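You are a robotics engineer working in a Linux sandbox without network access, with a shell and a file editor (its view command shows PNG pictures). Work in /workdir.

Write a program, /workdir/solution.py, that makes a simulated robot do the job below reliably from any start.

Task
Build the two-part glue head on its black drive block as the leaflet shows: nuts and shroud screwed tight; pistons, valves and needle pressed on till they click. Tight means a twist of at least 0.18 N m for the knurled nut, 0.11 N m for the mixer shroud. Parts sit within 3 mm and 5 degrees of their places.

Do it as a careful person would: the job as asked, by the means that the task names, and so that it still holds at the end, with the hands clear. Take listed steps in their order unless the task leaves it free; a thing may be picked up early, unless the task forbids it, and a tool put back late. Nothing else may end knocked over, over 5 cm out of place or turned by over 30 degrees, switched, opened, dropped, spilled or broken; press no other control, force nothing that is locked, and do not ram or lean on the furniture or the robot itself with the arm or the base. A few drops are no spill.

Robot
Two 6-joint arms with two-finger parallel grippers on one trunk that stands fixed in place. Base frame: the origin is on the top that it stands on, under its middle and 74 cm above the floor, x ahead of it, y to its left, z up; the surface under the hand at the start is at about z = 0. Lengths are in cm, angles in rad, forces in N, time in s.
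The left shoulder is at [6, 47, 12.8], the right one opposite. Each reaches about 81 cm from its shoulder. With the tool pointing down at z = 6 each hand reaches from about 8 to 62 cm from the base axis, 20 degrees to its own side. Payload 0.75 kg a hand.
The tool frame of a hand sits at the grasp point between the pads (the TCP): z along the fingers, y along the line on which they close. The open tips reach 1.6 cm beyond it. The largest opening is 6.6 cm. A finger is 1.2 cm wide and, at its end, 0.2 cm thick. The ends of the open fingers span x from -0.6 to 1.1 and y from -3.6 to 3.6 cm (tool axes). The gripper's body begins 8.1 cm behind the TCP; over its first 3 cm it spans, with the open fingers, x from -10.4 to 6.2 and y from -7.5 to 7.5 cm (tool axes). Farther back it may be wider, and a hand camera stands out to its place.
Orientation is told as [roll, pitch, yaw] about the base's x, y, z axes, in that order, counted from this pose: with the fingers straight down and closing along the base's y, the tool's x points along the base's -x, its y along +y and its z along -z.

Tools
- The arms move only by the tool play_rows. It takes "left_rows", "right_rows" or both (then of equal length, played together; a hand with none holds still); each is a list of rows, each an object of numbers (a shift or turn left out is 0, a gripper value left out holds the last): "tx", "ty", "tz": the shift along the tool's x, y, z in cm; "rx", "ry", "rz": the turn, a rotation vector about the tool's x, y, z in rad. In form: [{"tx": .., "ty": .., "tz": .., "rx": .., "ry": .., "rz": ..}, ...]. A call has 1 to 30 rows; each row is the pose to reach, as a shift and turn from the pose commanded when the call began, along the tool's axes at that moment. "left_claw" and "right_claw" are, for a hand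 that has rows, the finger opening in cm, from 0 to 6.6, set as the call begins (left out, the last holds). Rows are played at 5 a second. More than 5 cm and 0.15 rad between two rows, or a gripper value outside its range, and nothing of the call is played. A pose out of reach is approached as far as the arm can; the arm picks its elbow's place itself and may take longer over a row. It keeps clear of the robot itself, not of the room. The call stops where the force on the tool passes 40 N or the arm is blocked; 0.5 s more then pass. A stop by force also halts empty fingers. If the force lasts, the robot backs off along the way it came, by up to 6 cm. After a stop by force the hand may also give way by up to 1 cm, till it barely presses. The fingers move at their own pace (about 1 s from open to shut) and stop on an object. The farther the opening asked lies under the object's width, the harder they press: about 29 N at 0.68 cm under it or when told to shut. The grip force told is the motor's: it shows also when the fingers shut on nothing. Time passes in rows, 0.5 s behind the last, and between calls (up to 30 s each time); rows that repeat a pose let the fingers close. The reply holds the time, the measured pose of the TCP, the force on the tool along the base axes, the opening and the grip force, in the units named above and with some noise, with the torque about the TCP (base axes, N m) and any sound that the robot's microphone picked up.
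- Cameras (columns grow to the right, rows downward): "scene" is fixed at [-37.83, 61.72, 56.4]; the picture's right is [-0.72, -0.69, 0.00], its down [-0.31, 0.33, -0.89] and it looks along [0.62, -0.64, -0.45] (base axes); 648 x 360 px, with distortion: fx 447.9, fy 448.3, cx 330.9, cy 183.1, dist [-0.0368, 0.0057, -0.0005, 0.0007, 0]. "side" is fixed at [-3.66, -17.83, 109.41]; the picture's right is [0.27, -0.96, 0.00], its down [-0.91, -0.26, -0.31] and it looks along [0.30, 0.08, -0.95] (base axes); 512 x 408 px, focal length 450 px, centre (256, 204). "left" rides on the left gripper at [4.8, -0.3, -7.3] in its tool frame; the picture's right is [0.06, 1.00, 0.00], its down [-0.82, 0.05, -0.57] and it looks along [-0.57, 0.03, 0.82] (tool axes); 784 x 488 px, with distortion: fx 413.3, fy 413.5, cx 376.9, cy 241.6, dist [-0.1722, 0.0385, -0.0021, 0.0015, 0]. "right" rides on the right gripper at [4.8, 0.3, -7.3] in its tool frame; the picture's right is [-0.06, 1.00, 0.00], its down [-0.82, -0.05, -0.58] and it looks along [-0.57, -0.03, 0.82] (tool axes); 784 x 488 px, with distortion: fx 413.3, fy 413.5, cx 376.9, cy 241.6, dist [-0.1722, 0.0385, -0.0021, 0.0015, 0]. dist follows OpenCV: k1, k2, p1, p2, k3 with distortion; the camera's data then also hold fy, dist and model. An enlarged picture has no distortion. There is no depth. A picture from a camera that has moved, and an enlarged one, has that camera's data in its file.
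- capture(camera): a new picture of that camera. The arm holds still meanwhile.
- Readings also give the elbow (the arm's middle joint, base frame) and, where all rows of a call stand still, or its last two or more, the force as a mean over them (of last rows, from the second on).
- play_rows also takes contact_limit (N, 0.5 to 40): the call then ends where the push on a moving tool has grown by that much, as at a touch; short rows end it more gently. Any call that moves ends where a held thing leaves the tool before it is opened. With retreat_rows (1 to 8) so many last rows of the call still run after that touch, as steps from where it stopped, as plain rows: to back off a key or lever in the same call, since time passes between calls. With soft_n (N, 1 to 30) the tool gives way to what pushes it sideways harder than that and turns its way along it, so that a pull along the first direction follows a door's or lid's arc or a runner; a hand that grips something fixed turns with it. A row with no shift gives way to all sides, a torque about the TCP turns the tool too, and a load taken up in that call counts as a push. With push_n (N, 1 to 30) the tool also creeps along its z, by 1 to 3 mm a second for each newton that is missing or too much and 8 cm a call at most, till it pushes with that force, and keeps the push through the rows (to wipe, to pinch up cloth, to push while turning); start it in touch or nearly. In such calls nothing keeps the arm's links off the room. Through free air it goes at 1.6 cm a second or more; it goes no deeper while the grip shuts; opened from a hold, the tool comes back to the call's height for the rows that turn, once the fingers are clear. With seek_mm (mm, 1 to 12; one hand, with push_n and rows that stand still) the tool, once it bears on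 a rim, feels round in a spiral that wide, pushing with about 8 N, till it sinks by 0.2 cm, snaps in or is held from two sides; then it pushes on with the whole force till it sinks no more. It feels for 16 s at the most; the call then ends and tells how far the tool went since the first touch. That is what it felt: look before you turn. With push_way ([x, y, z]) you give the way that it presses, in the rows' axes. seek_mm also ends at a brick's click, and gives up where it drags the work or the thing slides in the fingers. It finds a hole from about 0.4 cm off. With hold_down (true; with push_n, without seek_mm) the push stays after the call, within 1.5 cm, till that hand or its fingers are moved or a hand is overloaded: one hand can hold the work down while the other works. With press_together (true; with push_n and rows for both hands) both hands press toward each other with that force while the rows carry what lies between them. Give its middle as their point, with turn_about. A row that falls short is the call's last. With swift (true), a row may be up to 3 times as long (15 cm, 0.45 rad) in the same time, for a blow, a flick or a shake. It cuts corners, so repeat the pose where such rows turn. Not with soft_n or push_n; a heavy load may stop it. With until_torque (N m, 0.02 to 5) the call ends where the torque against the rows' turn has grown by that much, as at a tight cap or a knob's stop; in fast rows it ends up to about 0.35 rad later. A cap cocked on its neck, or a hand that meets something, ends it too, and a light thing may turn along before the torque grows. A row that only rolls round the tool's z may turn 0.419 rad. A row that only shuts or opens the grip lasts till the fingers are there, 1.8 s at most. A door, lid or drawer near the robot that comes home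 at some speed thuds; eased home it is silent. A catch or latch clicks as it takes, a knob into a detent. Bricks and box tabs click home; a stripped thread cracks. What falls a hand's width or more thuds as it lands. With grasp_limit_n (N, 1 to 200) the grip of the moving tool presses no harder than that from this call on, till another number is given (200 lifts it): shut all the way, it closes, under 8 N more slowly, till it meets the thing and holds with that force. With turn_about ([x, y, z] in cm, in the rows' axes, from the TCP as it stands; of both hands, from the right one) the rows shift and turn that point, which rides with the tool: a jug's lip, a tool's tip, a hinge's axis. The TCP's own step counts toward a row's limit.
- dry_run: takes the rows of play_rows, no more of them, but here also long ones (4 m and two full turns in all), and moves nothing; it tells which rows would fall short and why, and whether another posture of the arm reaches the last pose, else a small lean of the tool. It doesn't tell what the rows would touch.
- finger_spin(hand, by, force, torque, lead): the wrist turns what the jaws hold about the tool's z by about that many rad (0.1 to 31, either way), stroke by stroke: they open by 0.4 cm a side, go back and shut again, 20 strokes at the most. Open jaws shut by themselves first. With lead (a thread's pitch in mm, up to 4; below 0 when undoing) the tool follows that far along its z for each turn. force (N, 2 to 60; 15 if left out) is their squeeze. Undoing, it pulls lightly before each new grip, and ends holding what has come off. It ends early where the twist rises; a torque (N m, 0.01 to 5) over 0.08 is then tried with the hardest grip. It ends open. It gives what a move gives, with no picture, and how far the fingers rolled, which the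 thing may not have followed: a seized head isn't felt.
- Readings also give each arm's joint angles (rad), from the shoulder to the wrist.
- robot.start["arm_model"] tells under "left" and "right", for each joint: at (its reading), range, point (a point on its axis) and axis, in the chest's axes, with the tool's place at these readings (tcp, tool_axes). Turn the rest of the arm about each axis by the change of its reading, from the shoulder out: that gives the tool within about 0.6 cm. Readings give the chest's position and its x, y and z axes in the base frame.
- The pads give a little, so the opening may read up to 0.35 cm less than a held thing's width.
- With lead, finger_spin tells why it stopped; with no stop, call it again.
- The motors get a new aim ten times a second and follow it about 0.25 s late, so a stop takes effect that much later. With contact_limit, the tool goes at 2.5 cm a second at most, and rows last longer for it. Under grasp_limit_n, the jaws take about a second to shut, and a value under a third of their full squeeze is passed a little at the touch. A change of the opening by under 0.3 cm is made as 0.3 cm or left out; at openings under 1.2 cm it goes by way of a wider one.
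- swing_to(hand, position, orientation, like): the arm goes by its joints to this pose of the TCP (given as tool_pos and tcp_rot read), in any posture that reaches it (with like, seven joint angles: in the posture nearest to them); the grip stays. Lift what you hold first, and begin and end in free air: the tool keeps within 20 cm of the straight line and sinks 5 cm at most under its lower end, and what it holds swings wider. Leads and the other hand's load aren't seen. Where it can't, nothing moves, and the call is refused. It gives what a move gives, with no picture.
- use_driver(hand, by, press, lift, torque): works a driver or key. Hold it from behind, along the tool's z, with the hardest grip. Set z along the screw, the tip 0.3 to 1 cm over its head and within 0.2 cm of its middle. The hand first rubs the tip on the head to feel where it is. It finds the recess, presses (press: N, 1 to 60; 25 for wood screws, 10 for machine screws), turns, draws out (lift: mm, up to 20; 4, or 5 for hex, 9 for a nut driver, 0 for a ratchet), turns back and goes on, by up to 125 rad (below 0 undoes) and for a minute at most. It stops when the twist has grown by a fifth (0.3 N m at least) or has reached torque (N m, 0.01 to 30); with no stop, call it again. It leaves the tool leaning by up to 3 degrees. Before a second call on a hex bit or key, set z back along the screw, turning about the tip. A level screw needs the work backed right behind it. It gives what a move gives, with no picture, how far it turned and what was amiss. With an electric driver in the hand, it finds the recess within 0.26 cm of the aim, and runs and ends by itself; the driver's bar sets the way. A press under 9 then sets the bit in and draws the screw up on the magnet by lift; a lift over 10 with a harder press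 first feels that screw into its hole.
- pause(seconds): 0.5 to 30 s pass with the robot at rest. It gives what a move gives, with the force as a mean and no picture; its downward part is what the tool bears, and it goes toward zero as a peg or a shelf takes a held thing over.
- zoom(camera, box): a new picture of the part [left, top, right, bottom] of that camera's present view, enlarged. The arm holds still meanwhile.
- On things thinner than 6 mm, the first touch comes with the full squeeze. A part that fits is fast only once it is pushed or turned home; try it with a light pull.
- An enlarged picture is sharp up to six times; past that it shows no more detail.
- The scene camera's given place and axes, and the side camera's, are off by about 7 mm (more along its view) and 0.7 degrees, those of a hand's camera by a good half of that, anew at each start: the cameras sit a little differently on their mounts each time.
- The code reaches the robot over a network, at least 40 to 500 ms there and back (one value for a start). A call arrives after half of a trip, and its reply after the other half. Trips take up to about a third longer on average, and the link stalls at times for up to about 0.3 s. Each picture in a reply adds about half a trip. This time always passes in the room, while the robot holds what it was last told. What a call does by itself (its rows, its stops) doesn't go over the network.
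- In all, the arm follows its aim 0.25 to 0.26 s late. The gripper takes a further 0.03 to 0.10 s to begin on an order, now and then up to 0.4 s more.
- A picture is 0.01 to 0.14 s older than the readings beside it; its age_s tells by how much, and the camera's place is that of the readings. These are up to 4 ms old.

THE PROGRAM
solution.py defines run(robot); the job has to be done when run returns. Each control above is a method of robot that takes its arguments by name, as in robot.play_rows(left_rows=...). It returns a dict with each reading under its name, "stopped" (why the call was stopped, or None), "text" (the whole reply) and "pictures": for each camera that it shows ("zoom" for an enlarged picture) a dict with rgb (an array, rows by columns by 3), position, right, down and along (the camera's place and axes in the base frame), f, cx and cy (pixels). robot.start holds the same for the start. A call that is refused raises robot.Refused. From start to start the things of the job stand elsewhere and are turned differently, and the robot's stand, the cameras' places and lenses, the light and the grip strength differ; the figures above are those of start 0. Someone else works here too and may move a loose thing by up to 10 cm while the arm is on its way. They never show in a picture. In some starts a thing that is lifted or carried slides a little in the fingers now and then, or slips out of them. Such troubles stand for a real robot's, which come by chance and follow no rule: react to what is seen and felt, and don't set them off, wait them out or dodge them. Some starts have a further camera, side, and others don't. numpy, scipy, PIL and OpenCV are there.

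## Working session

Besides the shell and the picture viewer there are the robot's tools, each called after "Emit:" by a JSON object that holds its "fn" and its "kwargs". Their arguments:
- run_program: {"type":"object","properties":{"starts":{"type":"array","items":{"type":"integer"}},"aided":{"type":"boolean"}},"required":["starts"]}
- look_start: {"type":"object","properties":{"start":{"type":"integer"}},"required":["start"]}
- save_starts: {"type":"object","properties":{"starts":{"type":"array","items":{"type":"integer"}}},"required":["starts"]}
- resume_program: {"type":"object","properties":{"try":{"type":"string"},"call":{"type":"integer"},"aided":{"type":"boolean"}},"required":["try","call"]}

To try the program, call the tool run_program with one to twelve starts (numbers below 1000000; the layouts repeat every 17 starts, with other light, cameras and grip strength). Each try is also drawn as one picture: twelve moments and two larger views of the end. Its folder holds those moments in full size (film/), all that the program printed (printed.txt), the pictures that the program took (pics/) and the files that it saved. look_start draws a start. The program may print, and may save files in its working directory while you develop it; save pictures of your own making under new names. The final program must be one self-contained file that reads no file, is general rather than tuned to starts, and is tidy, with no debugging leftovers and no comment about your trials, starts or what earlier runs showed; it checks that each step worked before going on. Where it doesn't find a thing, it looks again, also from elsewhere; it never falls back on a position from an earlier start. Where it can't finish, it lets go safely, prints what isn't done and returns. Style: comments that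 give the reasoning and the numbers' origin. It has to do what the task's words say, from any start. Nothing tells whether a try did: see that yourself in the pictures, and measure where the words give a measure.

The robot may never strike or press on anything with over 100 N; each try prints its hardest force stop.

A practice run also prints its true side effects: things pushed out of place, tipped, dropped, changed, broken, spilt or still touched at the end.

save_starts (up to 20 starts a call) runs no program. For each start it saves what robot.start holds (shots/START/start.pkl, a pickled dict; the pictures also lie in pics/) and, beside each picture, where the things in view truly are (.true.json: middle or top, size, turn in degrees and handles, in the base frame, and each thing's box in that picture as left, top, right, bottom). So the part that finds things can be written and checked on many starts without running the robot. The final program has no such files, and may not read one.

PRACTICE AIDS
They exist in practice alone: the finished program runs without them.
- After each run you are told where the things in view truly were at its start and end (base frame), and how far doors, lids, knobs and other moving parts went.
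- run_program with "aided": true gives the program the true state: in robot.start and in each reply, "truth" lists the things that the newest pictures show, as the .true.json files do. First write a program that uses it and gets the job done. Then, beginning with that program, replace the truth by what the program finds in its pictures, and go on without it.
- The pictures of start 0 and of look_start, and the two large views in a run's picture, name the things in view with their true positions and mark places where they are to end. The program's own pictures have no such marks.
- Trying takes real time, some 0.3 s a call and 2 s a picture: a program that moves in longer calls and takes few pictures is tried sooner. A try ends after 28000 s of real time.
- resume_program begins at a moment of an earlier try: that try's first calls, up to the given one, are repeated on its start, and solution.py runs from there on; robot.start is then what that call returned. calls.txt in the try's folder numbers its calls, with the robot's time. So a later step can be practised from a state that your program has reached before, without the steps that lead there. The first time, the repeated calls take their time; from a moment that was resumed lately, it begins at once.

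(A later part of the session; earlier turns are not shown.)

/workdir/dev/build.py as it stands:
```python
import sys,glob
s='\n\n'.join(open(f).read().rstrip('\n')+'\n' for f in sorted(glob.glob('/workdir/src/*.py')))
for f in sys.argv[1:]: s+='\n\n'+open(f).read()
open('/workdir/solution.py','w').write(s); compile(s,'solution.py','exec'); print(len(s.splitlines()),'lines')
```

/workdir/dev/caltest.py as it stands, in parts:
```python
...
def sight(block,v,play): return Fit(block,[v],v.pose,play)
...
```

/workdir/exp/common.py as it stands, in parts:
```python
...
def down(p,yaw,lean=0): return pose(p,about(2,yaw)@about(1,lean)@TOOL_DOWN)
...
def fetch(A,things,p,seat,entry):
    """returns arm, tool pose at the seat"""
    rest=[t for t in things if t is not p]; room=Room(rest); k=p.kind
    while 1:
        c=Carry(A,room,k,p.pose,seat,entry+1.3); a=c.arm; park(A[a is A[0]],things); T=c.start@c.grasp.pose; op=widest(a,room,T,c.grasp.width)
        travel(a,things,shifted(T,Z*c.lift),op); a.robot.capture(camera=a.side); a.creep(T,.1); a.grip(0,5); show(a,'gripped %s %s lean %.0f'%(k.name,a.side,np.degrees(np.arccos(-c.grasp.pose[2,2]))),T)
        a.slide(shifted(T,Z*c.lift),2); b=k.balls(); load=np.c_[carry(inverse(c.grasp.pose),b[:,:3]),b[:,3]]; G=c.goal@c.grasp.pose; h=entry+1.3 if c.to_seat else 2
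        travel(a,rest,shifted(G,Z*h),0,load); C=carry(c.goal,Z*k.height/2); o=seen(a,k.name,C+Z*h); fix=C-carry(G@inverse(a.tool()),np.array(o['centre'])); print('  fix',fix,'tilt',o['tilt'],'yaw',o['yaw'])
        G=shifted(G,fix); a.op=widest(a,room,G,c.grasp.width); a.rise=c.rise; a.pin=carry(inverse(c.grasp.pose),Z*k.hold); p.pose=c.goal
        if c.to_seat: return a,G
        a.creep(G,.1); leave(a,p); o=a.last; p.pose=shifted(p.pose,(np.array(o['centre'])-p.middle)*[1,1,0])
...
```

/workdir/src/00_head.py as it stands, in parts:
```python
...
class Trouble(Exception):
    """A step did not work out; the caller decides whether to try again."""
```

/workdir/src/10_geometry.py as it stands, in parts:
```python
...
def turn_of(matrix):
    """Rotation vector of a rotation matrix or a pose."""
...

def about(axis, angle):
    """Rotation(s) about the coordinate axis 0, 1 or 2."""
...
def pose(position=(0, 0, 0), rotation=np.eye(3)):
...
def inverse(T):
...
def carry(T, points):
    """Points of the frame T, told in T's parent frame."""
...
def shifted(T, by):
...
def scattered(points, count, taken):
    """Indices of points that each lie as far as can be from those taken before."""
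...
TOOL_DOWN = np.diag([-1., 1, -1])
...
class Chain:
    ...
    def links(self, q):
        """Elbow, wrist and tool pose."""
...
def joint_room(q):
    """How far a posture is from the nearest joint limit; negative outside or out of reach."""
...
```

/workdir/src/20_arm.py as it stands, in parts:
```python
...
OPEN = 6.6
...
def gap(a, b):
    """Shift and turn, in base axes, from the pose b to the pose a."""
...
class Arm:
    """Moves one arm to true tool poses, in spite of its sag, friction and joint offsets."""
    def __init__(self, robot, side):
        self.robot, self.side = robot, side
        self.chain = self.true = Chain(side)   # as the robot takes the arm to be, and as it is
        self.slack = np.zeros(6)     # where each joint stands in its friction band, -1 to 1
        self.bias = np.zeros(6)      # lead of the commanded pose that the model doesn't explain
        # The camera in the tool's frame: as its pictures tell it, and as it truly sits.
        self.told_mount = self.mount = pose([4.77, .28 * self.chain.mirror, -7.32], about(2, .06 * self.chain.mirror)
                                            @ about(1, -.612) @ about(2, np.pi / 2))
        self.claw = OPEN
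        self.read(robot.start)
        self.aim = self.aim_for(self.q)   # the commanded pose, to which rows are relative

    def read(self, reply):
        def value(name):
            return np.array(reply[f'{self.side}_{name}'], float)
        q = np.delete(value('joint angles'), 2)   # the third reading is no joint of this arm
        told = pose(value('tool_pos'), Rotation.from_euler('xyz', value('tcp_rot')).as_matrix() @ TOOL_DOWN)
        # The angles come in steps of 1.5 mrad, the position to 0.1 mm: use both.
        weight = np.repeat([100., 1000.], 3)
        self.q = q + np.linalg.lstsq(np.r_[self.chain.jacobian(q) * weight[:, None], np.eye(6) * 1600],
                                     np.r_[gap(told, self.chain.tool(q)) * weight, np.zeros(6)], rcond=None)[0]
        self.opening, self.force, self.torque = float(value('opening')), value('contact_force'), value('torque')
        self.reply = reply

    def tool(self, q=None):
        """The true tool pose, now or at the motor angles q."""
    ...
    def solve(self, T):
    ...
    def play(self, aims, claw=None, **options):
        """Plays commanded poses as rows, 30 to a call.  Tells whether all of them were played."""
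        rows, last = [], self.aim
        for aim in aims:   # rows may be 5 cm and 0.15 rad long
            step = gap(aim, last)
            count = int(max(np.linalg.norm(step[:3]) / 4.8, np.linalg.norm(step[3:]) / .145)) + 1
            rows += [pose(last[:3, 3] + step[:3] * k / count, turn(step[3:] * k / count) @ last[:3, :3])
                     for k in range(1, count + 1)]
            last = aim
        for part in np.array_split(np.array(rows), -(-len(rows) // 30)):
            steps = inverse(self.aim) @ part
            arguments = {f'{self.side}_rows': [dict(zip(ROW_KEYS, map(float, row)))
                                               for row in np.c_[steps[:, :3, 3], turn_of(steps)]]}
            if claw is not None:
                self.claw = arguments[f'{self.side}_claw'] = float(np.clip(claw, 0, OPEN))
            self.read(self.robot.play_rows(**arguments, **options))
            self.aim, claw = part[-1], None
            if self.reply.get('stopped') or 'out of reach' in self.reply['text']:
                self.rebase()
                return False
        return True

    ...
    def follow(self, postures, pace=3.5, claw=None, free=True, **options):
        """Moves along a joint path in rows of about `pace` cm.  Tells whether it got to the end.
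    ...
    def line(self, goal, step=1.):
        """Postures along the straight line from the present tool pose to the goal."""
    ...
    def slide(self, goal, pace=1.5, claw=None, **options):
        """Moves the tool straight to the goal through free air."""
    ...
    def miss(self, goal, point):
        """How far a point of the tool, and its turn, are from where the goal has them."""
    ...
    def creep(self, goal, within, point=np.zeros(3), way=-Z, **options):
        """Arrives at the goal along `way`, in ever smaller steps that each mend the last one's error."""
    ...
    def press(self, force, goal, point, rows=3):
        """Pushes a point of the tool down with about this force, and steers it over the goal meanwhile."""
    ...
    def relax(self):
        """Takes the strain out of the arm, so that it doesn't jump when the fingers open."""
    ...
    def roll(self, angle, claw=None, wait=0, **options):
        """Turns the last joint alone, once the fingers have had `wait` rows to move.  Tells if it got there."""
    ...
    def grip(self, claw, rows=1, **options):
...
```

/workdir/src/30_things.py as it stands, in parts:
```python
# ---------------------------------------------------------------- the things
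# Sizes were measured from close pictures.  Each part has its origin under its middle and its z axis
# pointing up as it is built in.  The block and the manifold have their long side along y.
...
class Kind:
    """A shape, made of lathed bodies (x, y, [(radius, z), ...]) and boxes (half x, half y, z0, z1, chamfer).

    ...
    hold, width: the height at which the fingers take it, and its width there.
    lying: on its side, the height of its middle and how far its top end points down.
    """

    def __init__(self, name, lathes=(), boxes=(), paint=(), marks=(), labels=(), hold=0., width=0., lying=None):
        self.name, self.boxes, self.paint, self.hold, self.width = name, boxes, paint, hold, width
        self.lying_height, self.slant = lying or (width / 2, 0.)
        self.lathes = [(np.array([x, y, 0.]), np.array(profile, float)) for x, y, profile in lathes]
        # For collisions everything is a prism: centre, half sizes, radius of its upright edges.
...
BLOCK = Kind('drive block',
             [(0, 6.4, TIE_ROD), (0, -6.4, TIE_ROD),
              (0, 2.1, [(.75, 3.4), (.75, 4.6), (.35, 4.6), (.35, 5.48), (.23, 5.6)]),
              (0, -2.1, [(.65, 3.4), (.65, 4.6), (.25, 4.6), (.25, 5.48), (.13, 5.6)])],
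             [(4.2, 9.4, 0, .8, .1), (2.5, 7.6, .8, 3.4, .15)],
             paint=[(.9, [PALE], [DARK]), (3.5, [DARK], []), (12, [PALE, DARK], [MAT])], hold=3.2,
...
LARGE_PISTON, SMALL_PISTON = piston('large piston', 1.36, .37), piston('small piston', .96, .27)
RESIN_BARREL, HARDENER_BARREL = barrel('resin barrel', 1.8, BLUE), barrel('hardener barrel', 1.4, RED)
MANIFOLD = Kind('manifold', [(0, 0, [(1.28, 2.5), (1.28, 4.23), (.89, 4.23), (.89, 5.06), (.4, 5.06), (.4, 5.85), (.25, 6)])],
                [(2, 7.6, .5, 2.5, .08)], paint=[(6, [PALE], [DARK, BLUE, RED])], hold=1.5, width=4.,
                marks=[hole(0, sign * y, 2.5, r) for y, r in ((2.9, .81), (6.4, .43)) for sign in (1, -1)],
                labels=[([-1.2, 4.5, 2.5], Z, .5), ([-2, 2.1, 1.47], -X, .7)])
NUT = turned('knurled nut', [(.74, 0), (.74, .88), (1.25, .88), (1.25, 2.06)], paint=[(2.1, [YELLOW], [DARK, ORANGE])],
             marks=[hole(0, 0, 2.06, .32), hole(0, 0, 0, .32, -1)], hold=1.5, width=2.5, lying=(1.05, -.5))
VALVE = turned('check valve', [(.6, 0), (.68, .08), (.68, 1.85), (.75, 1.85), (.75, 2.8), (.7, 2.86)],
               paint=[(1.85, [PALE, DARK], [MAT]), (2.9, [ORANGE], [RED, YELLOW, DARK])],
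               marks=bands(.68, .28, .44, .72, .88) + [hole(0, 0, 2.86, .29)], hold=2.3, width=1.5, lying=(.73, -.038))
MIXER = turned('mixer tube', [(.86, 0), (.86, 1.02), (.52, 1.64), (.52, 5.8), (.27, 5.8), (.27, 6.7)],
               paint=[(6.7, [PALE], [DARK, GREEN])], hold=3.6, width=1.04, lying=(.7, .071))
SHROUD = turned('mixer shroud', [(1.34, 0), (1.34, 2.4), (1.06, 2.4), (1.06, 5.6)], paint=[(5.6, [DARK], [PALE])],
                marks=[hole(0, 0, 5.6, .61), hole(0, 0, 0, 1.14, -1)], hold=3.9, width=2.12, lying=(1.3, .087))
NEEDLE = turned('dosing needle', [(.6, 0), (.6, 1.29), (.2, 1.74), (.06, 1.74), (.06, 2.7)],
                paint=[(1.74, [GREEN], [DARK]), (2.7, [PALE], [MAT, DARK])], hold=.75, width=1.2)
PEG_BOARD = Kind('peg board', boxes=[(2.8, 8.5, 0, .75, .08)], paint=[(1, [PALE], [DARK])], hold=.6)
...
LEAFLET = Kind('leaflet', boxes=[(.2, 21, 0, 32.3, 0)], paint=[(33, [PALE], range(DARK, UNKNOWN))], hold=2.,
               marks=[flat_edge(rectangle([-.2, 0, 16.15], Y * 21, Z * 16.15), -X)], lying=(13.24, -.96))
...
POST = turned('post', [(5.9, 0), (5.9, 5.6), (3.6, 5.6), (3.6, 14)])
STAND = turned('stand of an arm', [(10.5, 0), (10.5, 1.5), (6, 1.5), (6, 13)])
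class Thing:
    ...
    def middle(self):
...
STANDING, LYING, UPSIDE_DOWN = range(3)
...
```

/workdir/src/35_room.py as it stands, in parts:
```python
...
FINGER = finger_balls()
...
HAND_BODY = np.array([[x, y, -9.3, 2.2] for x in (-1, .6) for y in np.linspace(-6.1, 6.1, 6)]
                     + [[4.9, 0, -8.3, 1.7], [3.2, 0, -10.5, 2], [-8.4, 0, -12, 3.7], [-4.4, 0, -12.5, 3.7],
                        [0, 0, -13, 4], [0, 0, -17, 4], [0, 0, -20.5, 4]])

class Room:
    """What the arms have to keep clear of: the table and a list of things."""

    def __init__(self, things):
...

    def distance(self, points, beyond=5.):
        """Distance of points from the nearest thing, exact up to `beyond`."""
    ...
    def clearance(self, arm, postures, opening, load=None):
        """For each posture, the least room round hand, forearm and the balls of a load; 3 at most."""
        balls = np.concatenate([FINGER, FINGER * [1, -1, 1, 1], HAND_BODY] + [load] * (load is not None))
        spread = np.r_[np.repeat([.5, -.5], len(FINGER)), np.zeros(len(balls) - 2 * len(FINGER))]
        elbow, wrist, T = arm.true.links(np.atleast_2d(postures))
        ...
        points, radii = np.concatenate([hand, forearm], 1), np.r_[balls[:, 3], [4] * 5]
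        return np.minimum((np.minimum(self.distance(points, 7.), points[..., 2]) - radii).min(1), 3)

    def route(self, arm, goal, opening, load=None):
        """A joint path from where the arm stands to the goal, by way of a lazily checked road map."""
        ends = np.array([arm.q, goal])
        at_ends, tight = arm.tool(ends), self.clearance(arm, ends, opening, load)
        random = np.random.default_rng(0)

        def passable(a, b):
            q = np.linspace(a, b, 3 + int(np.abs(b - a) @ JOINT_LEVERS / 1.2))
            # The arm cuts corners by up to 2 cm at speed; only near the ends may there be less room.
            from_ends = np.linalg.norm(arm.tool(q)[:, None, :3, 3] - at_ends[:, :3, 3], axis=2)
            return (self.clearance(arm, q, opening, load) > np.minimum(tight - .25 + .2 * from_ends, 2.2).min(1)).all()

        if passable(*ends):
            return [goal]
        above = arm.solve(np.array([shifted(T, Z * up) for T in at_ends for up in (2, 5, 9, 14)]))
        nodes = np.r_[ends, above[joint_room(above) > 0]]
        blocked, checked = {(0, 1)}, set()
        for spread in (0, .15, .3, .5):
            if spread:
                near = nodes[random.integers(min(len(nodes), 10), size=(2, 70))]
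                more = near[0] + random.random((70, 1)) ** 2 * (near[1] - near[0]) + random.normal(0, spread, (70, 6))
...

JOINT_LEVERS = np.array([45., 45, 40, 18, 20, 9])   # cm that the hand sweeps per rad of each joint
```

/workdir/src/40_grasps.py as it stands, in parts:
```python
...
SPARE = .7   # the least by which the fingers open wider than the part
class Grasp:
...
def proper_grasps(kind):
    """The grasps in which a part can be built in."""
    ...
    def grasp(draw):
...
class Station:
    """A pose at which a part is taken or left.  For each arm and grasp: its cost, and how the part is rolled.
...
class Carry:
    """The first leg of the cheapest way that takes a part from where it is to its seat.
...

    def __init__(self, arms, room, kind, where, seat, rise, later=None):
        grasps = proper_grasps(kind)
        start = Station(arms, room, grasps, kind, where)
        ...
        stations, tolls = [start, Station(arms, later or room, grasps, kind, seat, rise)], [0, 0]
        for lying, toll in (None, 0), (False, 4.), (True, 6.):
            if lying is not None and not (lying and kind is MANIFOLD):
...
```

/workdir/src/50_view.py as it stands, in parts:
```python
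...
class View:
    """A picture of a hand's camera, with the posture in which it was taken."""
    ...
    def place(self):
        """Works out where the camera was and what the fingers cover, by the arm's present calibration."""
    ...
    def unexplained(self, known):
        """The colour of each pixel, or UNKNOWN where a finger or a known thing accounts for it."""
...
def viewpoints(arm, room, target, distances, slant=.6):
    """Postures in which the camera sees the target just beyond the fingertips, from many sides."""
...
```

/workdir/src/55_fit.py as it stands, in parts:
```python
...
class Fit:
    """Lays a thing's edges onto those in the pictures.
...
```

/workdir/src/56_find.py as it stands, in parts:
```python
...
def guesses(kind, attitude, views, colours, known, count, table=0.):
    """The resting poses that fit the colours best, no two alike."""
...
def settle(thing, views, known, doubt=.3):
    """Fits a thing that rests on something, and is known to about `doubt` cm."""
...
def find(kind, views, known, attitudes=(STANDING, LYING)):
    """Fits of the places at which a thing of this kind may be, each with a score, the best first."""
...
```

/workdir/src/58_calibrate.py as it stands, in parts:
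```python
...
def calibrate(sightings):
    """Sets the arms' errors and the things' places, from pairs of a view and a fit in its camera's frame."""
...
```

```bash
cd /workdir && python3 - <<'E'
def sub(f,a,b):
    s=open(f).read(); assert s.count(a)==1,(f,a,s.count(a)); open(f,'w').write(s.replace(a,b))
f='src/35_room.py'
sub(f,'''class Room:
''','''JOINT_LEVERS = np.array([45., 45, 40, 18, 20, 9])   # cm that the hand sweeps per rad of each joint
CRUISING_HEIGHT = 8.   # clears the tallest loose part, wherever someone may have put it


def arm_balls(arm, postures, opening, load):
    """For each posture, the middles of the balls that fill hand, load and forearm; and their radii."""
    balls = np.concatenate([FINGER, FINGER * [1, -1, 1, 1], HAND_BODY] + [load] * (load is not None))
    spread = np.r_[np.repeat([.5, -.5], len(FINGER)), np.zeros(len(balls) - 2 * len(FINGER))]
    elbow, wrist, T = arm.true.links(np.atleast_2d(postures))
    hand = carry(T, balls[:, :3]) + spread[:, None] * (T[:, :3, 1] * np.reshape(opening, (-1, 1)))[:, None]
    forearm = wrist[:, None] + np.linspace(.15, .9, 5)[:, None] * (elbow - wrist)[:, None]
    return np.concatenate([hand, forearm], 1), np.r_[balls[:, 3], [4] * 5]


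class Room:
''')
s=open(f).read(); i=s.index('        balls = np.concatenate([FINGER, FINGER * [1, -1, 1, 1], HAND_BODY] + [load] * (load is not None))\n        spread'); j=s.index('        return np.minimum((np.minimum(self.distance(points, 7.)')
s=s[:i]+'        points, radii = arm_balls(arm, postures, opening, load)\n'+s[j:]
s=s[:s.rindex('\n\nJOINT_LEVERS =')]
open(f,'w').write(s)
sub(f,'''        at_ends, tight = arm.tool(ends), self.clearance(arm, ends, opening, load)
        random = np.random.default_rng(0)

        def passable(a, b):
            q = np.linspace(a, b, 3 + int(np.abs(b - a) @ JOINT_LEVERS / 1.2))
            # The arm cuts corners by up to 2 cm at speed; only near the ends may there be less room.
            from_ends = np.linalg.norm(arm.tool(q)[:, None, :3, 3] - at_ends[:, :3, 3], axis=2)
            return (self.clearance(arm, q, opening, load) > np.minimum(tight - .25 + .2 * from_ends, 2.2).min(1)).all()
''','''        random = np.random.default_rng(0)

        def lowest(postures):
            points, radii = arm_balls(arm, postures, opening, load)
            return (points[..., 2] - radii).min(1)

        at_ends, tight, low = arm.tool(ends), self.clearance(arm, ends, opening, load), lowest(ends)

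        def passable(a, b):
            q = np.linspace(a, b, 3 + int(np.abs(b - a) @ JOINT_LEVERS / 1.2))
            # The arm cuts corners by up to 2 cm at speed; only near the ends may there be less room.
            from_ends = arm.tool(q)[:, None, :3, 3] - at_ends[:, :3, 3]
            height = np.minimum(low - 1.5 + np.linalg.norm(from_ends[..., :2], axis=2), CRUISING_HEIGHT).min(1)
            room = np.minimum(tight - .25 + .2 * np.linalg.norm(from_ends, axis=2), 2.2).min(1)
            return (lowest(q) > height).all() and (self.clearance(arm, q, opening, load) > room).all()
''')
f='src/20_arm.py'
sub(f,'''        self.claw = OPEN
''','''        self.claw = OPEN
        self.clicked = False         # whether a part has been heard to snap home
''')
sub(f,'''        self.reply = reply
''','''        self.reply = reply
        self.clicked |= any(sound in str(reply.get('heard')) for sound in ('snap', 'click'))
''')
f='src/40_grasps.py'
sub(f,'''    def __init__(self, arms, room, kind, where, seat, rise, later=None):
        grasps''','''    def __init__(self, arms, room, kind, where, seat, rise, later=None):
        grasps''')
sub(f,'''        for lying, toll in (None, 0)''','''        stations[1].costs += kind.fussy * np.hypot(*np.array([grasp.pose[2, :2] for grasp in grasps]).T)
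        for lying, toll in (None, 0)''')
f='src/30_things.py'
sub(f,'''    lying: on its side, the height of its middle and how far its top end points down.
    """

    def __init__(self, name, lathes=(), boxes=(), paint=(), marks=(), labels=(), hold=0., width=0., lying=None):
        self.name, self.boxes, self.paint, self.hold, self.width = name, boxes, paint, hold, width
''','''    lying: on its side, the height of its middle and how far its top end points down.
    fussy: how much it minds being pressed home by a leaning hand.
    """

    def __init__(self, name, lathes=(), boxes=(), paint=(), marks=(), labels=(), hold=0., width=0., lying=None, fussy=0.):
        self.name, self.boxes, self.paint, self.hold, self.width, self.fussy = name, boxes, paint, hold, width, fussy
''')
E
cat > src/60_cell.py <<'E'
# ---------------------------------------------------------------- the work cell

def slab(x0, x1, top):
    return Thing(Kind('slab', boxes=[((x1 - x0) / 2, 60, 0, top, 0)]), pose([(x0 + x1) / 2, 0, 0]))


# Until things are found the hands stay above whatever may be there: the tie rods are 11.6 cm high, the
# leaflet at the back 26.5.  Bins and boxes stand in a row behind the work area.
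UNSEEN, STORES = [slab(0, 56, 13), slab(43, 70, 27)], [slab(51.5, 70, 9)]
# Big and gaudy things are looked for first, so that they can't be taken for the small and pale ones.
TO_FIND = [LEAFLET, PEG_BOARD, MANIFOLD, RESIN_BARREL, HARDENER_BARREL, NUT, NUT, VALVE, VALVE, SHROUD,
           LARGE_PISTON, SMALL_PISTON, MIXER, NEEDLE]
# Seen from 37 cm, these spots cover one arm's half of the table about twice over.
SURVEY_SPOTS = np.array([[40, 11, 0], [24, 11, 0], [8, 11, 0], [8, 34, 0], [24, 34, 0], [40, 34, 0.]])
# A right fit finds over half of a thing's edges and has a score near 1; wrong ones stay well under that.
GOOD_FIT, LIKELY, SURE = .45, .75, .95


class Cell:
    """The two arms, and what is known of the things on the table."""

    def __init__(self, robot):
        self.robot, self.block = robot, None
        self.arms = [Arm(robot, side) for side in ('left', 'right')]
        self.things = [Thing(POST, pose())] + [Thing(STAND, pose([6, y, 0])) for y in (47, -47)]
        self.keep_out = UNSEEN
        self.random = np.random.default_rng(0)

    def known(self, *without):
        return [thing for thing in self.things if thing not in without]

    def room(self, *without):
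        return Room(self.known(*without) + self.keep_out)

    def travel(self, arm, goal, opening=OPEN, holding=None):
        """Takes a hand to a posture.  holding: the part in its fingers, and the part's pose in the tool's frame."""
        if joint_room(goal) < -.03:
            raise Trouble('out of reach')
        if holding:
            part, held = holding
            balls = part.kind.balls()
            path = self.room(part).route(arm, goal, arm.opening, np.c_[carry(held, balls[:, :3]), balls[:, 3]])
        else:
            path = self.room().route(arm, goal, max(opening, arm.opening))
        if not arm.follow(path, claw=None if holding else opening):
            raise Trouble('the hand was stopped on its way')

    def park(self, *arms):
        """Takes hands aside, out of the other one's way and sight."""
        for arm in arms:
            aside = pose([30, -42 * arm.chain.mirror, 28], TOOL_DOWN)
            if np.linalg.norm(gap(aside, arm.tool())[:3]) > 8:
                self.travel(arm, arm.solve(aside), arm.claw)

    def other(self, arm):
        return self.arms[arm is self.arms[0]]

    def picture(self, arm):
        view = View(arm, self.robot.capture(camera=arm.side)['pictures'][arm.side])
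        log('picture', arm, view)  # DEV
        arm.q = view.q
        return view

    def look_from(self, arm, posture):
        self.park(self.other(arm))
        self.travel(arm, posture)
        return self.picture(arm)

    def look_at(self, target, distances, arms=None, whim=0.):
        """A picture from nearly above a place, with little travel.  With whim, from another side each time."""
        room, choices = Room(self.things + UNSEEN), []
        for farther in 0, 8, 16:
            for arm in arms or self.arms:
                postures = viewpoints(arm, room, target, np.add(distances, farther), .5 + farther / 40)
                steep = -(arm.tool(postures) @ arm.mount)[:, 2, 2]
                costs = np.linalg.norm((postures - arm.q) * JOINT_LEVERS, axis=1) / 30 - 6 * steep
                choices += [(cost + whim * self.random.random(), arm, q) for cost, q in zip(costs, postures)]
            if choices:
                return self.look_from(*min(choices, key=lambda choice: choice[0])[1:])
        raise Trouble('no hand can look at that place')

    def spot_block(self, view):
        """Fits the block in a picture from an arm whose errors aren't known, so that the table seems off by 3 cm."""
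        colours = [view.unexplained([])]
        fits = [Fit(Thing(BLOCK, where), [view], pose(carry(where, 2 * Z), view.pose[:3, :3]),
                    [.4, .4, 1.5, .05, .05, .05], starts=32)
                for table in (0, -3, 3) for where in guesses(BLOCK, STANDING, [view], colours, [], 4, table)
                if where[0, 0] > 0]   # it is bolted down with its letters towards the robot
        if fits:
            best = max(fits, key=lambda fit: fit.quality * fit.amount ** .5)
            return Fit(Thing(BLOCK, best.pose), [view], view.pose, [.2, .2, .5, .005, .005, .01])

    def calibrate_arm(self, arm, sightings):
        """Looks at the block from afar, then from postures as unlike as can be.  Gives the views and their fits."""
        for attempt in range(5):
            view = self.look_at(np.array([22., 0, 3]), (38, 44), [arm], whim=attempt)
            fit = self.spot_block(view)
            log('first', fit)  # DEV
            if not fit or fit.quality < GOOD_FIT + .05 or fit.amount < 100:
                continue
            level = pose(fit.pose[:3, 3] * [1, 1, 0], about(2, turn_of(fit.pose)[2]))
            block = fit.thing = self.block or Thing(BLOCK, level)
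            own = [(view, fit)]
            calibrate(sightings + own)
            postures = viewpoints(arm, self.room(), carry(block.pose, 4 * Z), (20, 28), .9)
            weights = np.array([3, 2, 2, 1, 1, .6])
            postures = list(postures[scattered(postures * weights, 6, [arm.q * weights])])
            while postures:
                view = self.look_from(arm, postures.pop(np.abs(np.array(postures) - arm.q).max(1).argmin()))
                fit = Fit(block, [view], view.pose, np.repeat([1.2, .05], 3) / (1 + len(own)), starts=48)
                log('cal', fit)  # DEV
                if fit.quality > GOOD_FIT:
                    own.append((view, fit))
                    calibrate(sightings + own)
            if len(own) > 4:
                self.block = block
                return own
        raise Trouble('the drive block was not found')

    def recalibrate(self, views, landmarks):
        """Calibrates the arms anew with every good sighting of these level things."""
        sightings = []
        for view in views:
            view.place()
            for thing in landmarks:
                fit = Fit(thing, [view], view.pose, [.2, .2, .2, .005, .005, .005], self.things, starts=8)
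                if fit.amount > .6 * thing.kind.radius + 6 and fit.quality > GOOD_FIT + .03:
                    sightings.append((view, fit))
        misfits = calibrate(sightings)
        log('recal', misfits)  # DEV
        for view in views:
            view.place()

    def search(self, kind, views, spots, attitudes, known):
        """Finds a thing in the views.  Takes a close look where in doubt, and looks at the spots if it is not there."""
        spots, examined = list(spots), []
        while True:
            fits = find(kind, views, known, attitudes) if views else []
            log('find', kind, fits)  # DEV
            rivals = [fit for fit in fits if fit.score > max(fits[0].score - .15, LIKELY - .2)]
            places = [Thing(kind, fit.pose).middle for fit in rivals]
            clear = rivals and rivals[0].score > SURE and np.ptp(places, axis=0).max() < 2
            doubtful = [place for place in places if all(np.linalg.norm(place - other) > 4 for other in examined)]
            if doubtful and not clear and kind.radius < 8.5 and len(examined) < 6:
                examined.append(doubtful[0])
                views.append(self.look_at(doubtful[0], (19, 24)))
            elif rivals and rivals[0].score > LIKELY:
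                return rivals[0].pose
            elif spots:
                views.append(self.look_at(spots.pop(0), (30, 38), whim=2.))
            else:
                return None

    def survey(self):
        """Calibrates the arms, and finds the block, the parts and what stands in the way."""
        sightings, views = [], []
        for arm in self.arms:
            sightings += self.calibrate_arm(arm, sightings)
            views += [self.look_at(spot * [1, -arm.chain.mirror, 1], (34, 40), [arm]) for spot in SURVEY_SPOTS]
        self.things.append(self.block)
        close = [view for view, _ in sightings]
        self.recalibrate(close + views, [self.block])
        for kind in TO_FIND:
            attitudes = [LYING] if kind is LEAFLET else [STANDING] if kind is PEG_BOARD else [STANDING, LYING]
            where = self.search(kind, views, self.everywhere() * (kind is not PEG_BOARD), attitudes, self.things)
            if where is not None:
                self.things.append(Thing(kind, where, 1. if kind is LEAFLET else .25))
            elif kind is not PEG_BOARD:
                raise Trouble(f'the {kind.name} was not found')
        # Things that stand on the table tie the calibration down far from the block.
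        loose = [thing for thing in self.things if thing.kind in TO_FIND]
        landmarks = [thing for thing in loose if thing.pose[2, 2] > .99 and thing.pose[2, 3] < .3]
        for thing in landmarks:
            thing.pose = pose(thing.pose[:3, 3] * [1, 1, 0], about(2, turn_of(thing.pose)[2]))
        self.recalibrate(close + views, [self.block] + landmarks)
        for thing in loose:
            if thing not in landmarks:
                thing.pose = settle(thing, views, self.things, .15).pose
        self.keep_out = STORES

    def everywhere(self, near=np.zeros(3)):
        """The spots that cover the table, the nearest first."""
        return sorted(np.r_[SURVEY_SPOTS, SURVEY_SPOTS * [1, -1, 1]], key=lambda spot: np.linalg.norm(spot - near))

    def find_again(self, part, near):
        """Finds a part that was moved or has fallen, and is likely to be near a place."""
        around = near * [1, 1, 0] + np.array([[0, 0, 0], [6, 6, 0], [6, -6, 0], [-6, -6, 0], [-6, 6, 0]])
        where = self.search(part.kind, [], list(around) + self.everywhere(near), [STANDING, LYING, UPSIDE_DOWN],
                            self.known(part))
        if where is None:
            raise Trouble(f'the {part.kind.name} is lost')
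        part.pose = where
E
cat > src/70_handling.py <<'E'
# ---------------------------------------------------------------- handling a part

HOVER = 1.3   # how high a part's foot stops over its seat's mouth while it is measured


class Lost(Trouble):
    """A part is not where it was thought to be."""


def widest(arm, room, tool, width):
    """The opening that leaves most room on both sides of the fingers at this tool pose."""
    openings = np.minimum(width + np.array([SPARE, 1.2, 2.]), OPEN)
    clear = room.clearance(arm, np.tile(arm.solve(tool), (3, 1)), openings)
    return openings[np.argmax(np.minimum(clear, (openings - width) / 2) + 1e-3 * openings)]


def lookout(arm, room, above, part, opening):
    """A posture at or behind the pose above a part, from which the camera has the part well in its picture."""
    for back in 0, 2, 4, 7:
        tool = above @ pose(-back * Z)
        x, y, z = carry(inverse(tool @ arm.mount), part.middle)
        q = arm.solve(tool)
        if abs(y / z) < .36 and joint_room(q) > 0 and (not back or room.clearance(arm, q, opening)[0] > .5):
            return q
    return arm.solve(above)


class Hand:
    """One arm at work on one part, from taking it to letting it go."""

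    def __init__(self, cell, part, plan):
        self.cell, self.part, self.plan, self.arm = cell, part, plan, plan.arm
        self.held = None   # the part's pose in the tool's frame
        self.room = cell.room(part)

    def take(self):
        """Takes a last look at the part, grips and lifts it.  Tells False if the plan no longer fits its place."""
        cell, arm, part, plan = self.cell, self.arm, self.part, self.plan
        tool = plan.start @ plan.grasp.pose
        opening = widest(arm, self.room, tool, plan.grasp.width)
        cell.park(cell.other(arm))
        cell.travel(arm, lookout(arm, self.room, shifted(tool, Z * plan.lift), part, opening), opening)
        view = cell.picture(arm)
        fit = settle(part, [view], cell.known(part), .25)
        log('before', part, fit, view)  # DEV
        if fit.quality < .35:
            raise Lost('it is not where it was')
        moved, part.pose = fit.pose @ inverse(part.pose), fit.pose
        plan.start, before, tool = moved @ plan.start, tool, moved @ tool
        if np.linalg.norm(gap(tool, before) * np.repeat([1, 3], 3)) > .8:
            return False
        if np.linalg.norm(arm.miss(tool, np.zeros(3))[:2]) > .6:
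            arm.slide(shifted(tool, Z * plan.lift))
        arm.creep(tool, .08)
        arm.grip(0, 5, grasp_limit_n=200)
        log('gripped', part, arm, tool)  # DEV
        if not -.45 < arm.opening - plan.grasp.width < .2 + plan.grasp.makeshift * 0 and not (plan.grasp.makeshift and arm.opening > .8):
            self.let_go(opening, plan.lift)
            raise Lost('the fingers did not shut on it')
        self.held, self.width = inverse(arm.tool()) @ plan.start, arm.opening
        arm.slide(shifted(tool, Z * plan.lift), 2)
        return True

    def holds(self):
        return self.held is not None and self.arm.opening > min(self.width - .3, .5 * self.width)

    def bring(self, where, height):
        """Carries the part to above a place, and sees there how it now sits in the fingers.  Gives the view."""
        arm = self.arm
        self.cell.travel(arm, arm.solve(shifted(where @ inverse(self.held), Z * height)), holding=(self.part, self.held))
        if not self.holds():
            raise Lost('it slipped out of the fingers')
        view = self.cell.picture(arm)
        # Between the pads it can shift, and swivel about the line on which they close.
        pinch = pose(carry(view.tool @ self.held, Z * self.part.kind.hold), view.tool[:3, :3])
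        fit = Fit(Thing(self.part.kind, view.tool @ self.held), [view], pinch, [.25, .05, .25, .03, .12, .03], starts=48)
        log('in hand', self.part, fit, view)  # DEV
        if fit.quality < .3:
            raise Trouble('it is not seen in the fingers')
        self.held = inverse(view.tool) @ fit.pose
        return view

    def tool_for(self, where):
        """The tool pose that puts the part at a place."""
        tool = where @ inverse(self.held)
        q = self.arm.solve(tool)
        if joint_room(q) < -.03 or self.room.clearance(self.arm, q, self.arm.opening)[0] < -.3:
            raise Trouble('it has turned too far in the fingers')
        return tool

    def let_go(self, opening, rise):
        arm, self.held = self.arm, None
        arm.relax()
        arm.grip(opening, 3)
        arm.slide(shifted(arm.tool(), Z * rise), 2)

    def leave(self, rise):
        """Lets go of the part where it is."""
        self.part.pose = self.arm.tool() @ self.held
        self.let_go(widest(self.arm, self.room, self.arm.tool(), self.plan.grasp.width), rise)

    def set_down(self, where, rise):
        self.bring(where, 2.)
        tool = where @ inverse(self.held)
        self.arm.creep(tool, .1, self.held[:3, 3])
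        self.leave(rise)
        self.part.pose = where

    def insert(self, step, anchor, attempt):
        """Brings the part over its seat, and feeds it in.  The seat is measured in the same picture as the part."""
        arm, part, seat = self.arm, self.part, self.plan.goal
        view = self.bring(seat, step.entry + HOVER)
        others = self.cell.known(part) + [Thing(part.kind, view.tool @ self.held)]
        fit = Fit(anchor, [view], view.pose, [.1, .1, .1, .004, .004, .004], others)
        log('anchor', anchor, fit, view)  # DEV
        if fit.quality > GOOD_FIT - .1:
            seat = fit.pose @ inverse(anchor.pose) @ seat
        # After a miss, aim a little aside: the same measurement would miss in the same way.
        aside = about(2, 2.4 * attempt)[:, 0] * .06 * np.sqrt(max(attempt - 1, 0))
        goal, foot = self.tool_for(shifted(seat, aside)), self.held[:3, 3]
        arm.clicked = False
        arm.creep(shifted(goal, Z * (step.entry + .12)), .035, foot)
        log('entry', part, arm, goal, foot)  # DEV

        def height():
            return -arm.miss(goal, foot)[2]

        # A soft arm that is sent 6 mm on presses with a few newtons only, if the part stands on a rim.
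        for level in np.linspace(max(step.entry - .6, step.rest), step.rest, 1 + int(step.entry / 2)):
            arm.follow(arm.line(shifted(goal, Z * level), .38), .4, free=False)
            log('down', part, arm, goal, foot)  # DEV
            if height() > level + .3 and not arm.clicked:
                arm.press(8, goal, foot)
                log('shove', part, arm, goal, foot)  # DEV
                if height() > max(level + .3, step.entry - .25) and not arm.clicked:
                    raise Trouble('it did not go in')
        for force in step.forces:
            if arm.clicked or not step.clicks and height() < step.rest + .12:
                break
            arm.press(force, goal, foot)
            log('press %d' % force, part, arm, goal, foot)  # DEV
        if not arm.clicked if step.clicks else height() > step.rest + .3:
            raise Trouble('it did not go home')
        self.leave(self.plan.rise - step.entry * 0)
        part.pose = shifted(self.plan.goal, Z * step.rest)
E
cat > src/75_screwing.py <<'E'
# ---------------------------------------------------------------- screwing

STROKE = 5.5   # rad: nearly the whole range of the last joint


def screwing_posture(cell, part, step):
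    """The arm and tool pose for turning a part: as upright as reach allows, with the last joint wound back."""
    room, choices = cell.room(part), []
    for arm in cell.arms:
        for lean in 0, .05, .1, .15, .2, .26:
            tilt = about(2, np.arange(0, 6.28, .4)) @ about(1, lean)
            tools = pose(carry(part.pose, Z * step.turn_at), tilt @ TOOL_DOWN) @ pose(-Z)
            q = arm.solve(np.array([shifted(tools, Z * up) for up in (0, 4)]))
            q[..., 5] = 0
            for spare, posture in zip(joint_room(q).min(0), q[0]):
                choices.append((20 * lean + np.maximum(1 - spare / .08, 0) + 1e3 * (spare < 0)
                                + 2 * max(1.1 - posture[2], 0), arm, posture))
    for cost, arm, posture in sorted(choices, key=lambda choice: np.nan_to_num(choice[0], nan=1e4)):
        sweep = posture + np.outer(np.linspace(-STROKE / 2, STROKE / 2, 14) * arm.chain.mirror, np.eye(6)[5])
        if cost < 100 and room.clearance(arm, sweep, part.kind.width + 1).min() > 0:
            return arm, arm.tool(sweep[0])
    raise Trouble('no hand can turn it')


def twist(arm):
    """The torque with which the hand tightens."""
    return -arm.torque @ arm.tool()[:3, 2]


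def screw(cell, part, step):
    """Runs a part down its thread with a light grip, stroke by stroke, and tightens it with a firm one."""
    arm, tool = screwing_posture(cell, part, step)
    opening, rise = part.kind.width + 1, part.kind.height - step.turn_at + 2.5
    cell.park(cell.other(arm))
    cell.travel(arm, arm.solve(shifted(tool, Z * rise)), opening)
    view = cell.picture(arm)
    fit = Fit(part, [view], pose(part.pose[:3, 3]), [.12, .12, .15, .03, .03, 1e-3], cell.known(part))
    log('to screw', part, fit, view)  # DEV
    if fit.quality < .3:
        raise Lost('it is not on its thread')
    tool = shifted(tool, (Thing(part.kind, fit.pose).middle - part.middle) * [1, 1, 0])
    arm.creep(tool, .06)

    def wind_back(to):
        arm.roll(to - arm.chain.mirror * arm.q[5], opening, 3)

    turned, tight = 0., False
    for _ in range(int(step.turns * 2 * np.pi / STROKE) + 6):
        before = arm.q[5]
        seated = not arm.roll(STROKE, 0, 5, until_torque=.07, grasp_limit_n=14)
        turned += abs(arm.q[5] - before)
        log('stroke', part, arm, tool, turned)  # DEV
        if abs(arm.opening - part.kind.width) > .4:
            break
        if seated:
            arm.relax()
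            wind_back(-1.5)
            arm.roll(.1)
            free = twist(arm)
            arm.grip(0, 4, grasp_limit_n=200)
            for _ in range(14):
                arm.roll(.06)
                log('twist', part, arm, tool, free)  # DEV
                tight = twist(arm) > step.torque
                if tight:
                    break
            arm.relax()
        if tight:
            break
        wind_back(-STROKE / 2)
    arm.grip(opening, 3)
    arm.slide(shifted(arm.tool(), Z * rise), 2)
    if not tight:
        raise Trouble('it did not get tight')
    part.pose = shifted(part.pose, -Z * step.rest)
E
cat > src/80_job.py <<'E'
# ---------------------------------------------------------------- the job

class Step:
    """One part's seat in the block's frame, and how deep it goes in after the first touch (entry)."""

    def __init__(self, kind, y, z, entry, clicks=False, rest=0., turns=0., turn_at=0., torque=0.):
        self.kind, self.seat, self.entry, self.clicks = kind, pose([0, y, z]), entry, clicks
        self.rest, self.turns, self.turn_at, self.torque = rest, turns, turn_at, torque
        self.forces = (8, 12, 16, 20, 24, 28) if clicks else (7,) if turns else (7, 11, 15)


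STEPS = [Step(LARGE_PISTON, 2.1, 4.6, 1., True), Step(SMALL_PISTON, -2.1, 4.6, 1., True),
         Step(RESIN_BARREL, 2.1, 3.4, 3.), Step(HARDENER_BARREL, -2.1, 3.4, 3.), Step(MANIFOLD, 0, 7.9, 3.2),
         *[Step(NUT, y, 10.4, 1.2, rest=.6, turns=6.1, turn_at=1.4, torque=.3) for y in (6.4, -6.4)],
         *[Step(VALVE, y, 8.8, 1.6, True) for y in (2.9, -2.9)],
         Step(MIXER, 0, 12.96, .94), Step(SHROUD, 0, 12.13, 7.6, rest=.5, turns=3., turn_at=3.4, torque=.2),
         Step(NEEDLE, 0, 18.8, .9, True)]


class Job:
    def __init__(self, robot):
        self.cell, self.parts, self.done = Cell(robot), {}, []

    def seat(self, step):
        return self.cell.block.pose @ step.seat

    def prepare(self):
        cell = self.cell
        cell.survey()
        for step in STEPS:   # of two parts that are alike, the one farther left goes to the left seat
            self.parts[step] = max((thing for thing in cell.known(*self.parts.values()) if thing.kind is step.kind),
                                   key=lambda thing: thing.middle[1])

    def make_way(self, step):
        """Moves a part to a free place if it would be hard to get at once the steps before it are done."""
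        cell, part = self.cell, self.parts[step]
        earlier = STEPS[:STEPS.index(step)]
        built = [Thing(other.kind, self.seat(other)) for other in earlier]
        fixed = cell.known(*self.parts.values()) + cell.keep_out
        then, bare = (Station(cell.arms, Room(things), proper_grasps(part.kind), part.kind, part.pose).costs.min()
                      for things in (fixed + built, fixed))
        if earlier and then > min(bare + 3, 8):
            self.persist(step, lambda: self.move(step, Room(cell.known(part) + cell.keep_out + built)))

    def move(self, step, later=None):
        """Takes a part one leg towards its seat.  Tells whether that was the last leg."""
        cell, part = self.cell, self.parts[step]
        plan = Carry(cell.arms, cell.room(part), part.kind, part.pose, self.seat(step), step.entry + HOVER, later)
        log('plan', part, plan)  # DEV
        if np.isinf(plan.cost):
            raise Trouble('no hand can take it')
        hand = Hand(cell, part, plan)
        try:
            if not hand.take():
                return False
            if not plan.to_seat:
                hand.set_down(plan.goal, plan.rise)
                return later is not None
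            anchor = cell.block if step.kind not in (VALVE, MIXER, SHROUD, NEEDLE) else self.parts[STEPS[4]]
            for attempt in range(3):
                try:
                    hand.insert(step, anchor, attempt)
                    return True
                except Trouble as why:
                    log('trouble', why)  # DEV
                    if attempt == 2 or not hand.holds():
                        raise
                    hand.arm.relax()
                    hand.arm.slide(shifted(plan.goal @ inverse(hand.held), Z * (step.entry + HOVER)))
        except Trouble:
            if hand.holds():
                hand.arm.relax()
                hand.arm.slide(shifted(hand.arm.tool(), Z * (step.entry + HOVER)))
                hand.set_down(plan.start, plan.lift)
            elif hand.held is not None:
                part.pose = hand.arm.tool() @ hand.held
                raise Lost('it slipped out of the fingers')
            raise

    def persist(self, step, action):
        """Repeats an action till it tells that it is finished, finding its part again if need be."""
        part, troubles = self.parts[step], 0
        for _ in range(14):
            try:
                if action():
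                    return
            except Trouble as why:
                log('trouble', why)  # DEV
                troubles += 1
                if troubles > MAX_TROUBLES:
                    raise Trouble(f'{part.kind.name}: {why}')
                if isinstance(why, Lost):
                    self.cell.find_again(part, part.middle)
        raise Trouble(f'{part.kind.name}: it does not get to its seat')

    def build(self):
        self.prepare()
        log('surveyed', self)  # DEV
        for step in STEPS:
            self.make_way(step)
        for step in STEPS:
            self.persist(step, lambda: self.move(step))
            if step.turns:
                screw(self.cell, self.parts[step], step)
            log('done', self, step)  # DEV
            self.done.append(step)


MAX_TROUBLES = 5


def run(robot):
    job = Job(robot)
    try:
        job.build()
    except Trouble as why:
        print(f'Stopped: {why}.')
        print('Not done:', ', '.join(step.kind.name for step in STEPS if step not in job.done))
    job.cell.park(*job.cell.arms)
E
cat > exp/dev.py <<'E'
# development logging (appended to the program while developing)
import sys,time,traceback,pickle,os
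np.set_printoptions(precision=2,suppress=True,linewidth=220)
class Rec:
    def __init__(s,robot): s.r=robot; s.start=robot.start; s.Refused=robot.Refused; s.n=0; s.truth=[]; s.clock=0; s.calls=[]
    def __getattr__(s,name):
        def f(**k):
            r=getattr(s.r,name)(**k); s.n+=1; s.clock=r.get('clock',s.clock)
            if name in('capture','zoom'): s.truth=r.get('truth') or []; s.npic=s.n
            s.calls.append((name,k,{a:b for a,b in r.items() if a not in('pictures','truth','text')}))
            x=[l[:110] for l in r['text'].split('\n') if 'heard' in l or 'stopped' in l or 'out of reach' in l]
            if x and 'torque grew' not in x[0]: out('   !',*x)
            return r
        return f
LOG=None; REC=None; JOB=None; EVENTS=[]; SUMMARY=[]
def out(*a):
    print(REC.n if REC else 0,*a,file=LOG,flush=True)
def aligned():
    B=JOB.cell.block.pose; b=B[:2,3]; N=np.array([min((14.5,19.5,24.5),key=lambda x:abs(x-b[0])),min((-8,-3,2,7),key=lambda y:abs(y-b[1])),0]); return B@pose(-N)
def truth_of(kind,where):
    t=[o for o in REC.truth if o['name']==kind.name]
    if not t or JOB.cell.block is None: return None,None
    m=Thing(kind,where).middle; A=aligned(); o=min(t,key=lambda o:np.linalg.norm(carry(A,o['centre'])-m)); return m-carry(A,o['centre']),o
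def versus(kind,where):
    e,o=truth_of(kind,where)
    return '' if o is None else 'err %s tilt %.0f/%s'%(e,np.degrees(np.arccos(where[2,2])),o['tilt'])
def state(view):
    a=view.arm; return dict(n=view.n,side=a.side,q=view.q,opening=view.opening,true=(a.true.offsets,a.true.upper,a.true.fore,a.true.shoulder),mount=a.mount,things=[(t.kind.name,t.pose) for t in JOB.cell.things],truth=view.truth)
def lean_of(G): return np.degrees(np.arccos(-G[2,2]))*np.sign(G[2,0]+1e-9)
def log(what,*a):
    if what=='picture':
        arm,view=a; view.n=REC.n; view.truth=REC.truth; d=gap(arm.tool(view.q),arm.tool()); EVENTS.append(('picture',state(view),d))
    elif what in('first','cal'): out(what,a[0] and 'q %.2f a %.0f'%(a[0].quality,a[0].amount))
    elif what=='recal': out(what,len(a[0]),np.percentile(a[0],[50,90,100]))
    elif what=='find': out(what,a[0].name,'; '.join('%s z%.1f c%.2f q%.2f s%.2f'%(Thing(a[0],f.pose).middle[:2],f.pose[2,2],f.colour,f.quality,f.score) for f in a[1][:2]))
    elif what=='surveyed': out('surveyed at',REC.clock,'block',a[0].cell.block.pose[:2,3],'cpu %.0f'%time.process_time())
    elif what=='plan':
        part,c=a; out('PLAN',part.kind.name,part.middle,c.arm.side,'lean %.0f'%lean_of(c.grasp.pose),'*'*c.grasp.makeshift,'cost %.1f (%.1f %.1f)'%(c.cost,*c.c),'seat' if c.to_seat else ('stand' if c.goal[2,2]>.7 else 'lay',c.goal[:2,3]))
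    elif what in('before','in hand','anchor','to screw','seated'):
        part,fit,view=a; m=getattr(fit,'motion',np.zeros(6)); col=getattr(fit,'colour',None)
        out(' ',what,'q %.2f a %.0f'%(fit.quality,fit.amount),m[:3],np.degrees(m[3:]).round(1),versus(part.kind,fit.pose),'' if col is None else 'c %.2f'%col)
        EVENTS.append((what,state(view),dict(kind=part.kind.name,prior=fit.thing.pose,pose=fit.pose,frame=fit.frame,play=fit.play,quality=fit.quality,others=[(t.kind.name,t.pose) for t in fit.others])))
    elif what=='gripped': part,arm,tool=a; out('  gripped',arm.opening,gap(arm.tool(),tool)[:3],'F',arm.force)
    elif what in('stroke','twist'): part,arm,tool,x=a; out('   ',what,'%.2f tw %.2f'%(x,twist(arm)),gap(arm.tool(),tool)[:3],arm.opening)
    elif what=='trouble': out('TROUBLE',repr(a[0])); SUMMARY.append('%d:%s'%(REC.n,str(a[0])[:28]))
    elif what=='done': out('DONE',a[1].kind.name,REC.clock)
    elif len(a)==4 and isinstance(a[1],Arm):
        part,arm,goal,foot=a; m=-arm.miss(goal,foot); out('   ',what,m[:3],np.degrees(m[3:5]).round(1),'F',arm.force.round(0),arm.opening,'CLICK'*arm.clicked)
    else: out(what,*a)
_run,_Job=run,Job
class Job(_Job):
    def __init__(s,robot):
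        global JOB; JOB=s; _Job.__init__(s,robot)
def run(robot):
    global LOG,REC
    LOG=open('log.txt','w'); REC=Rec(robot)
    try: _run(REC)
    except Exception: traceback.print_exc(file=LOG); SUMMARY.append(traceback.format_exc()[-200:])
    finally:
        pickle.dump((EVENTS,REC.calls),open('events.pkl','wb')); LOG.flush()
        print('done',len(JOB.done),'calls',REC.n,'cpu %.0f'%time.process_time(),'|'.join(SUMMARY)[:400])
E
python3 dev/build.py exp/dev.py
```

```text
1777 lines
```

```bash
cd /workdir && sed -i 's/turn_at=1.4/turn_at=1.1/; s/turn_at=3.4/turn_at=3.2/' src/80_job.py && python3 dev/build.py exp/dev.py
```

```text
1777 lines
```

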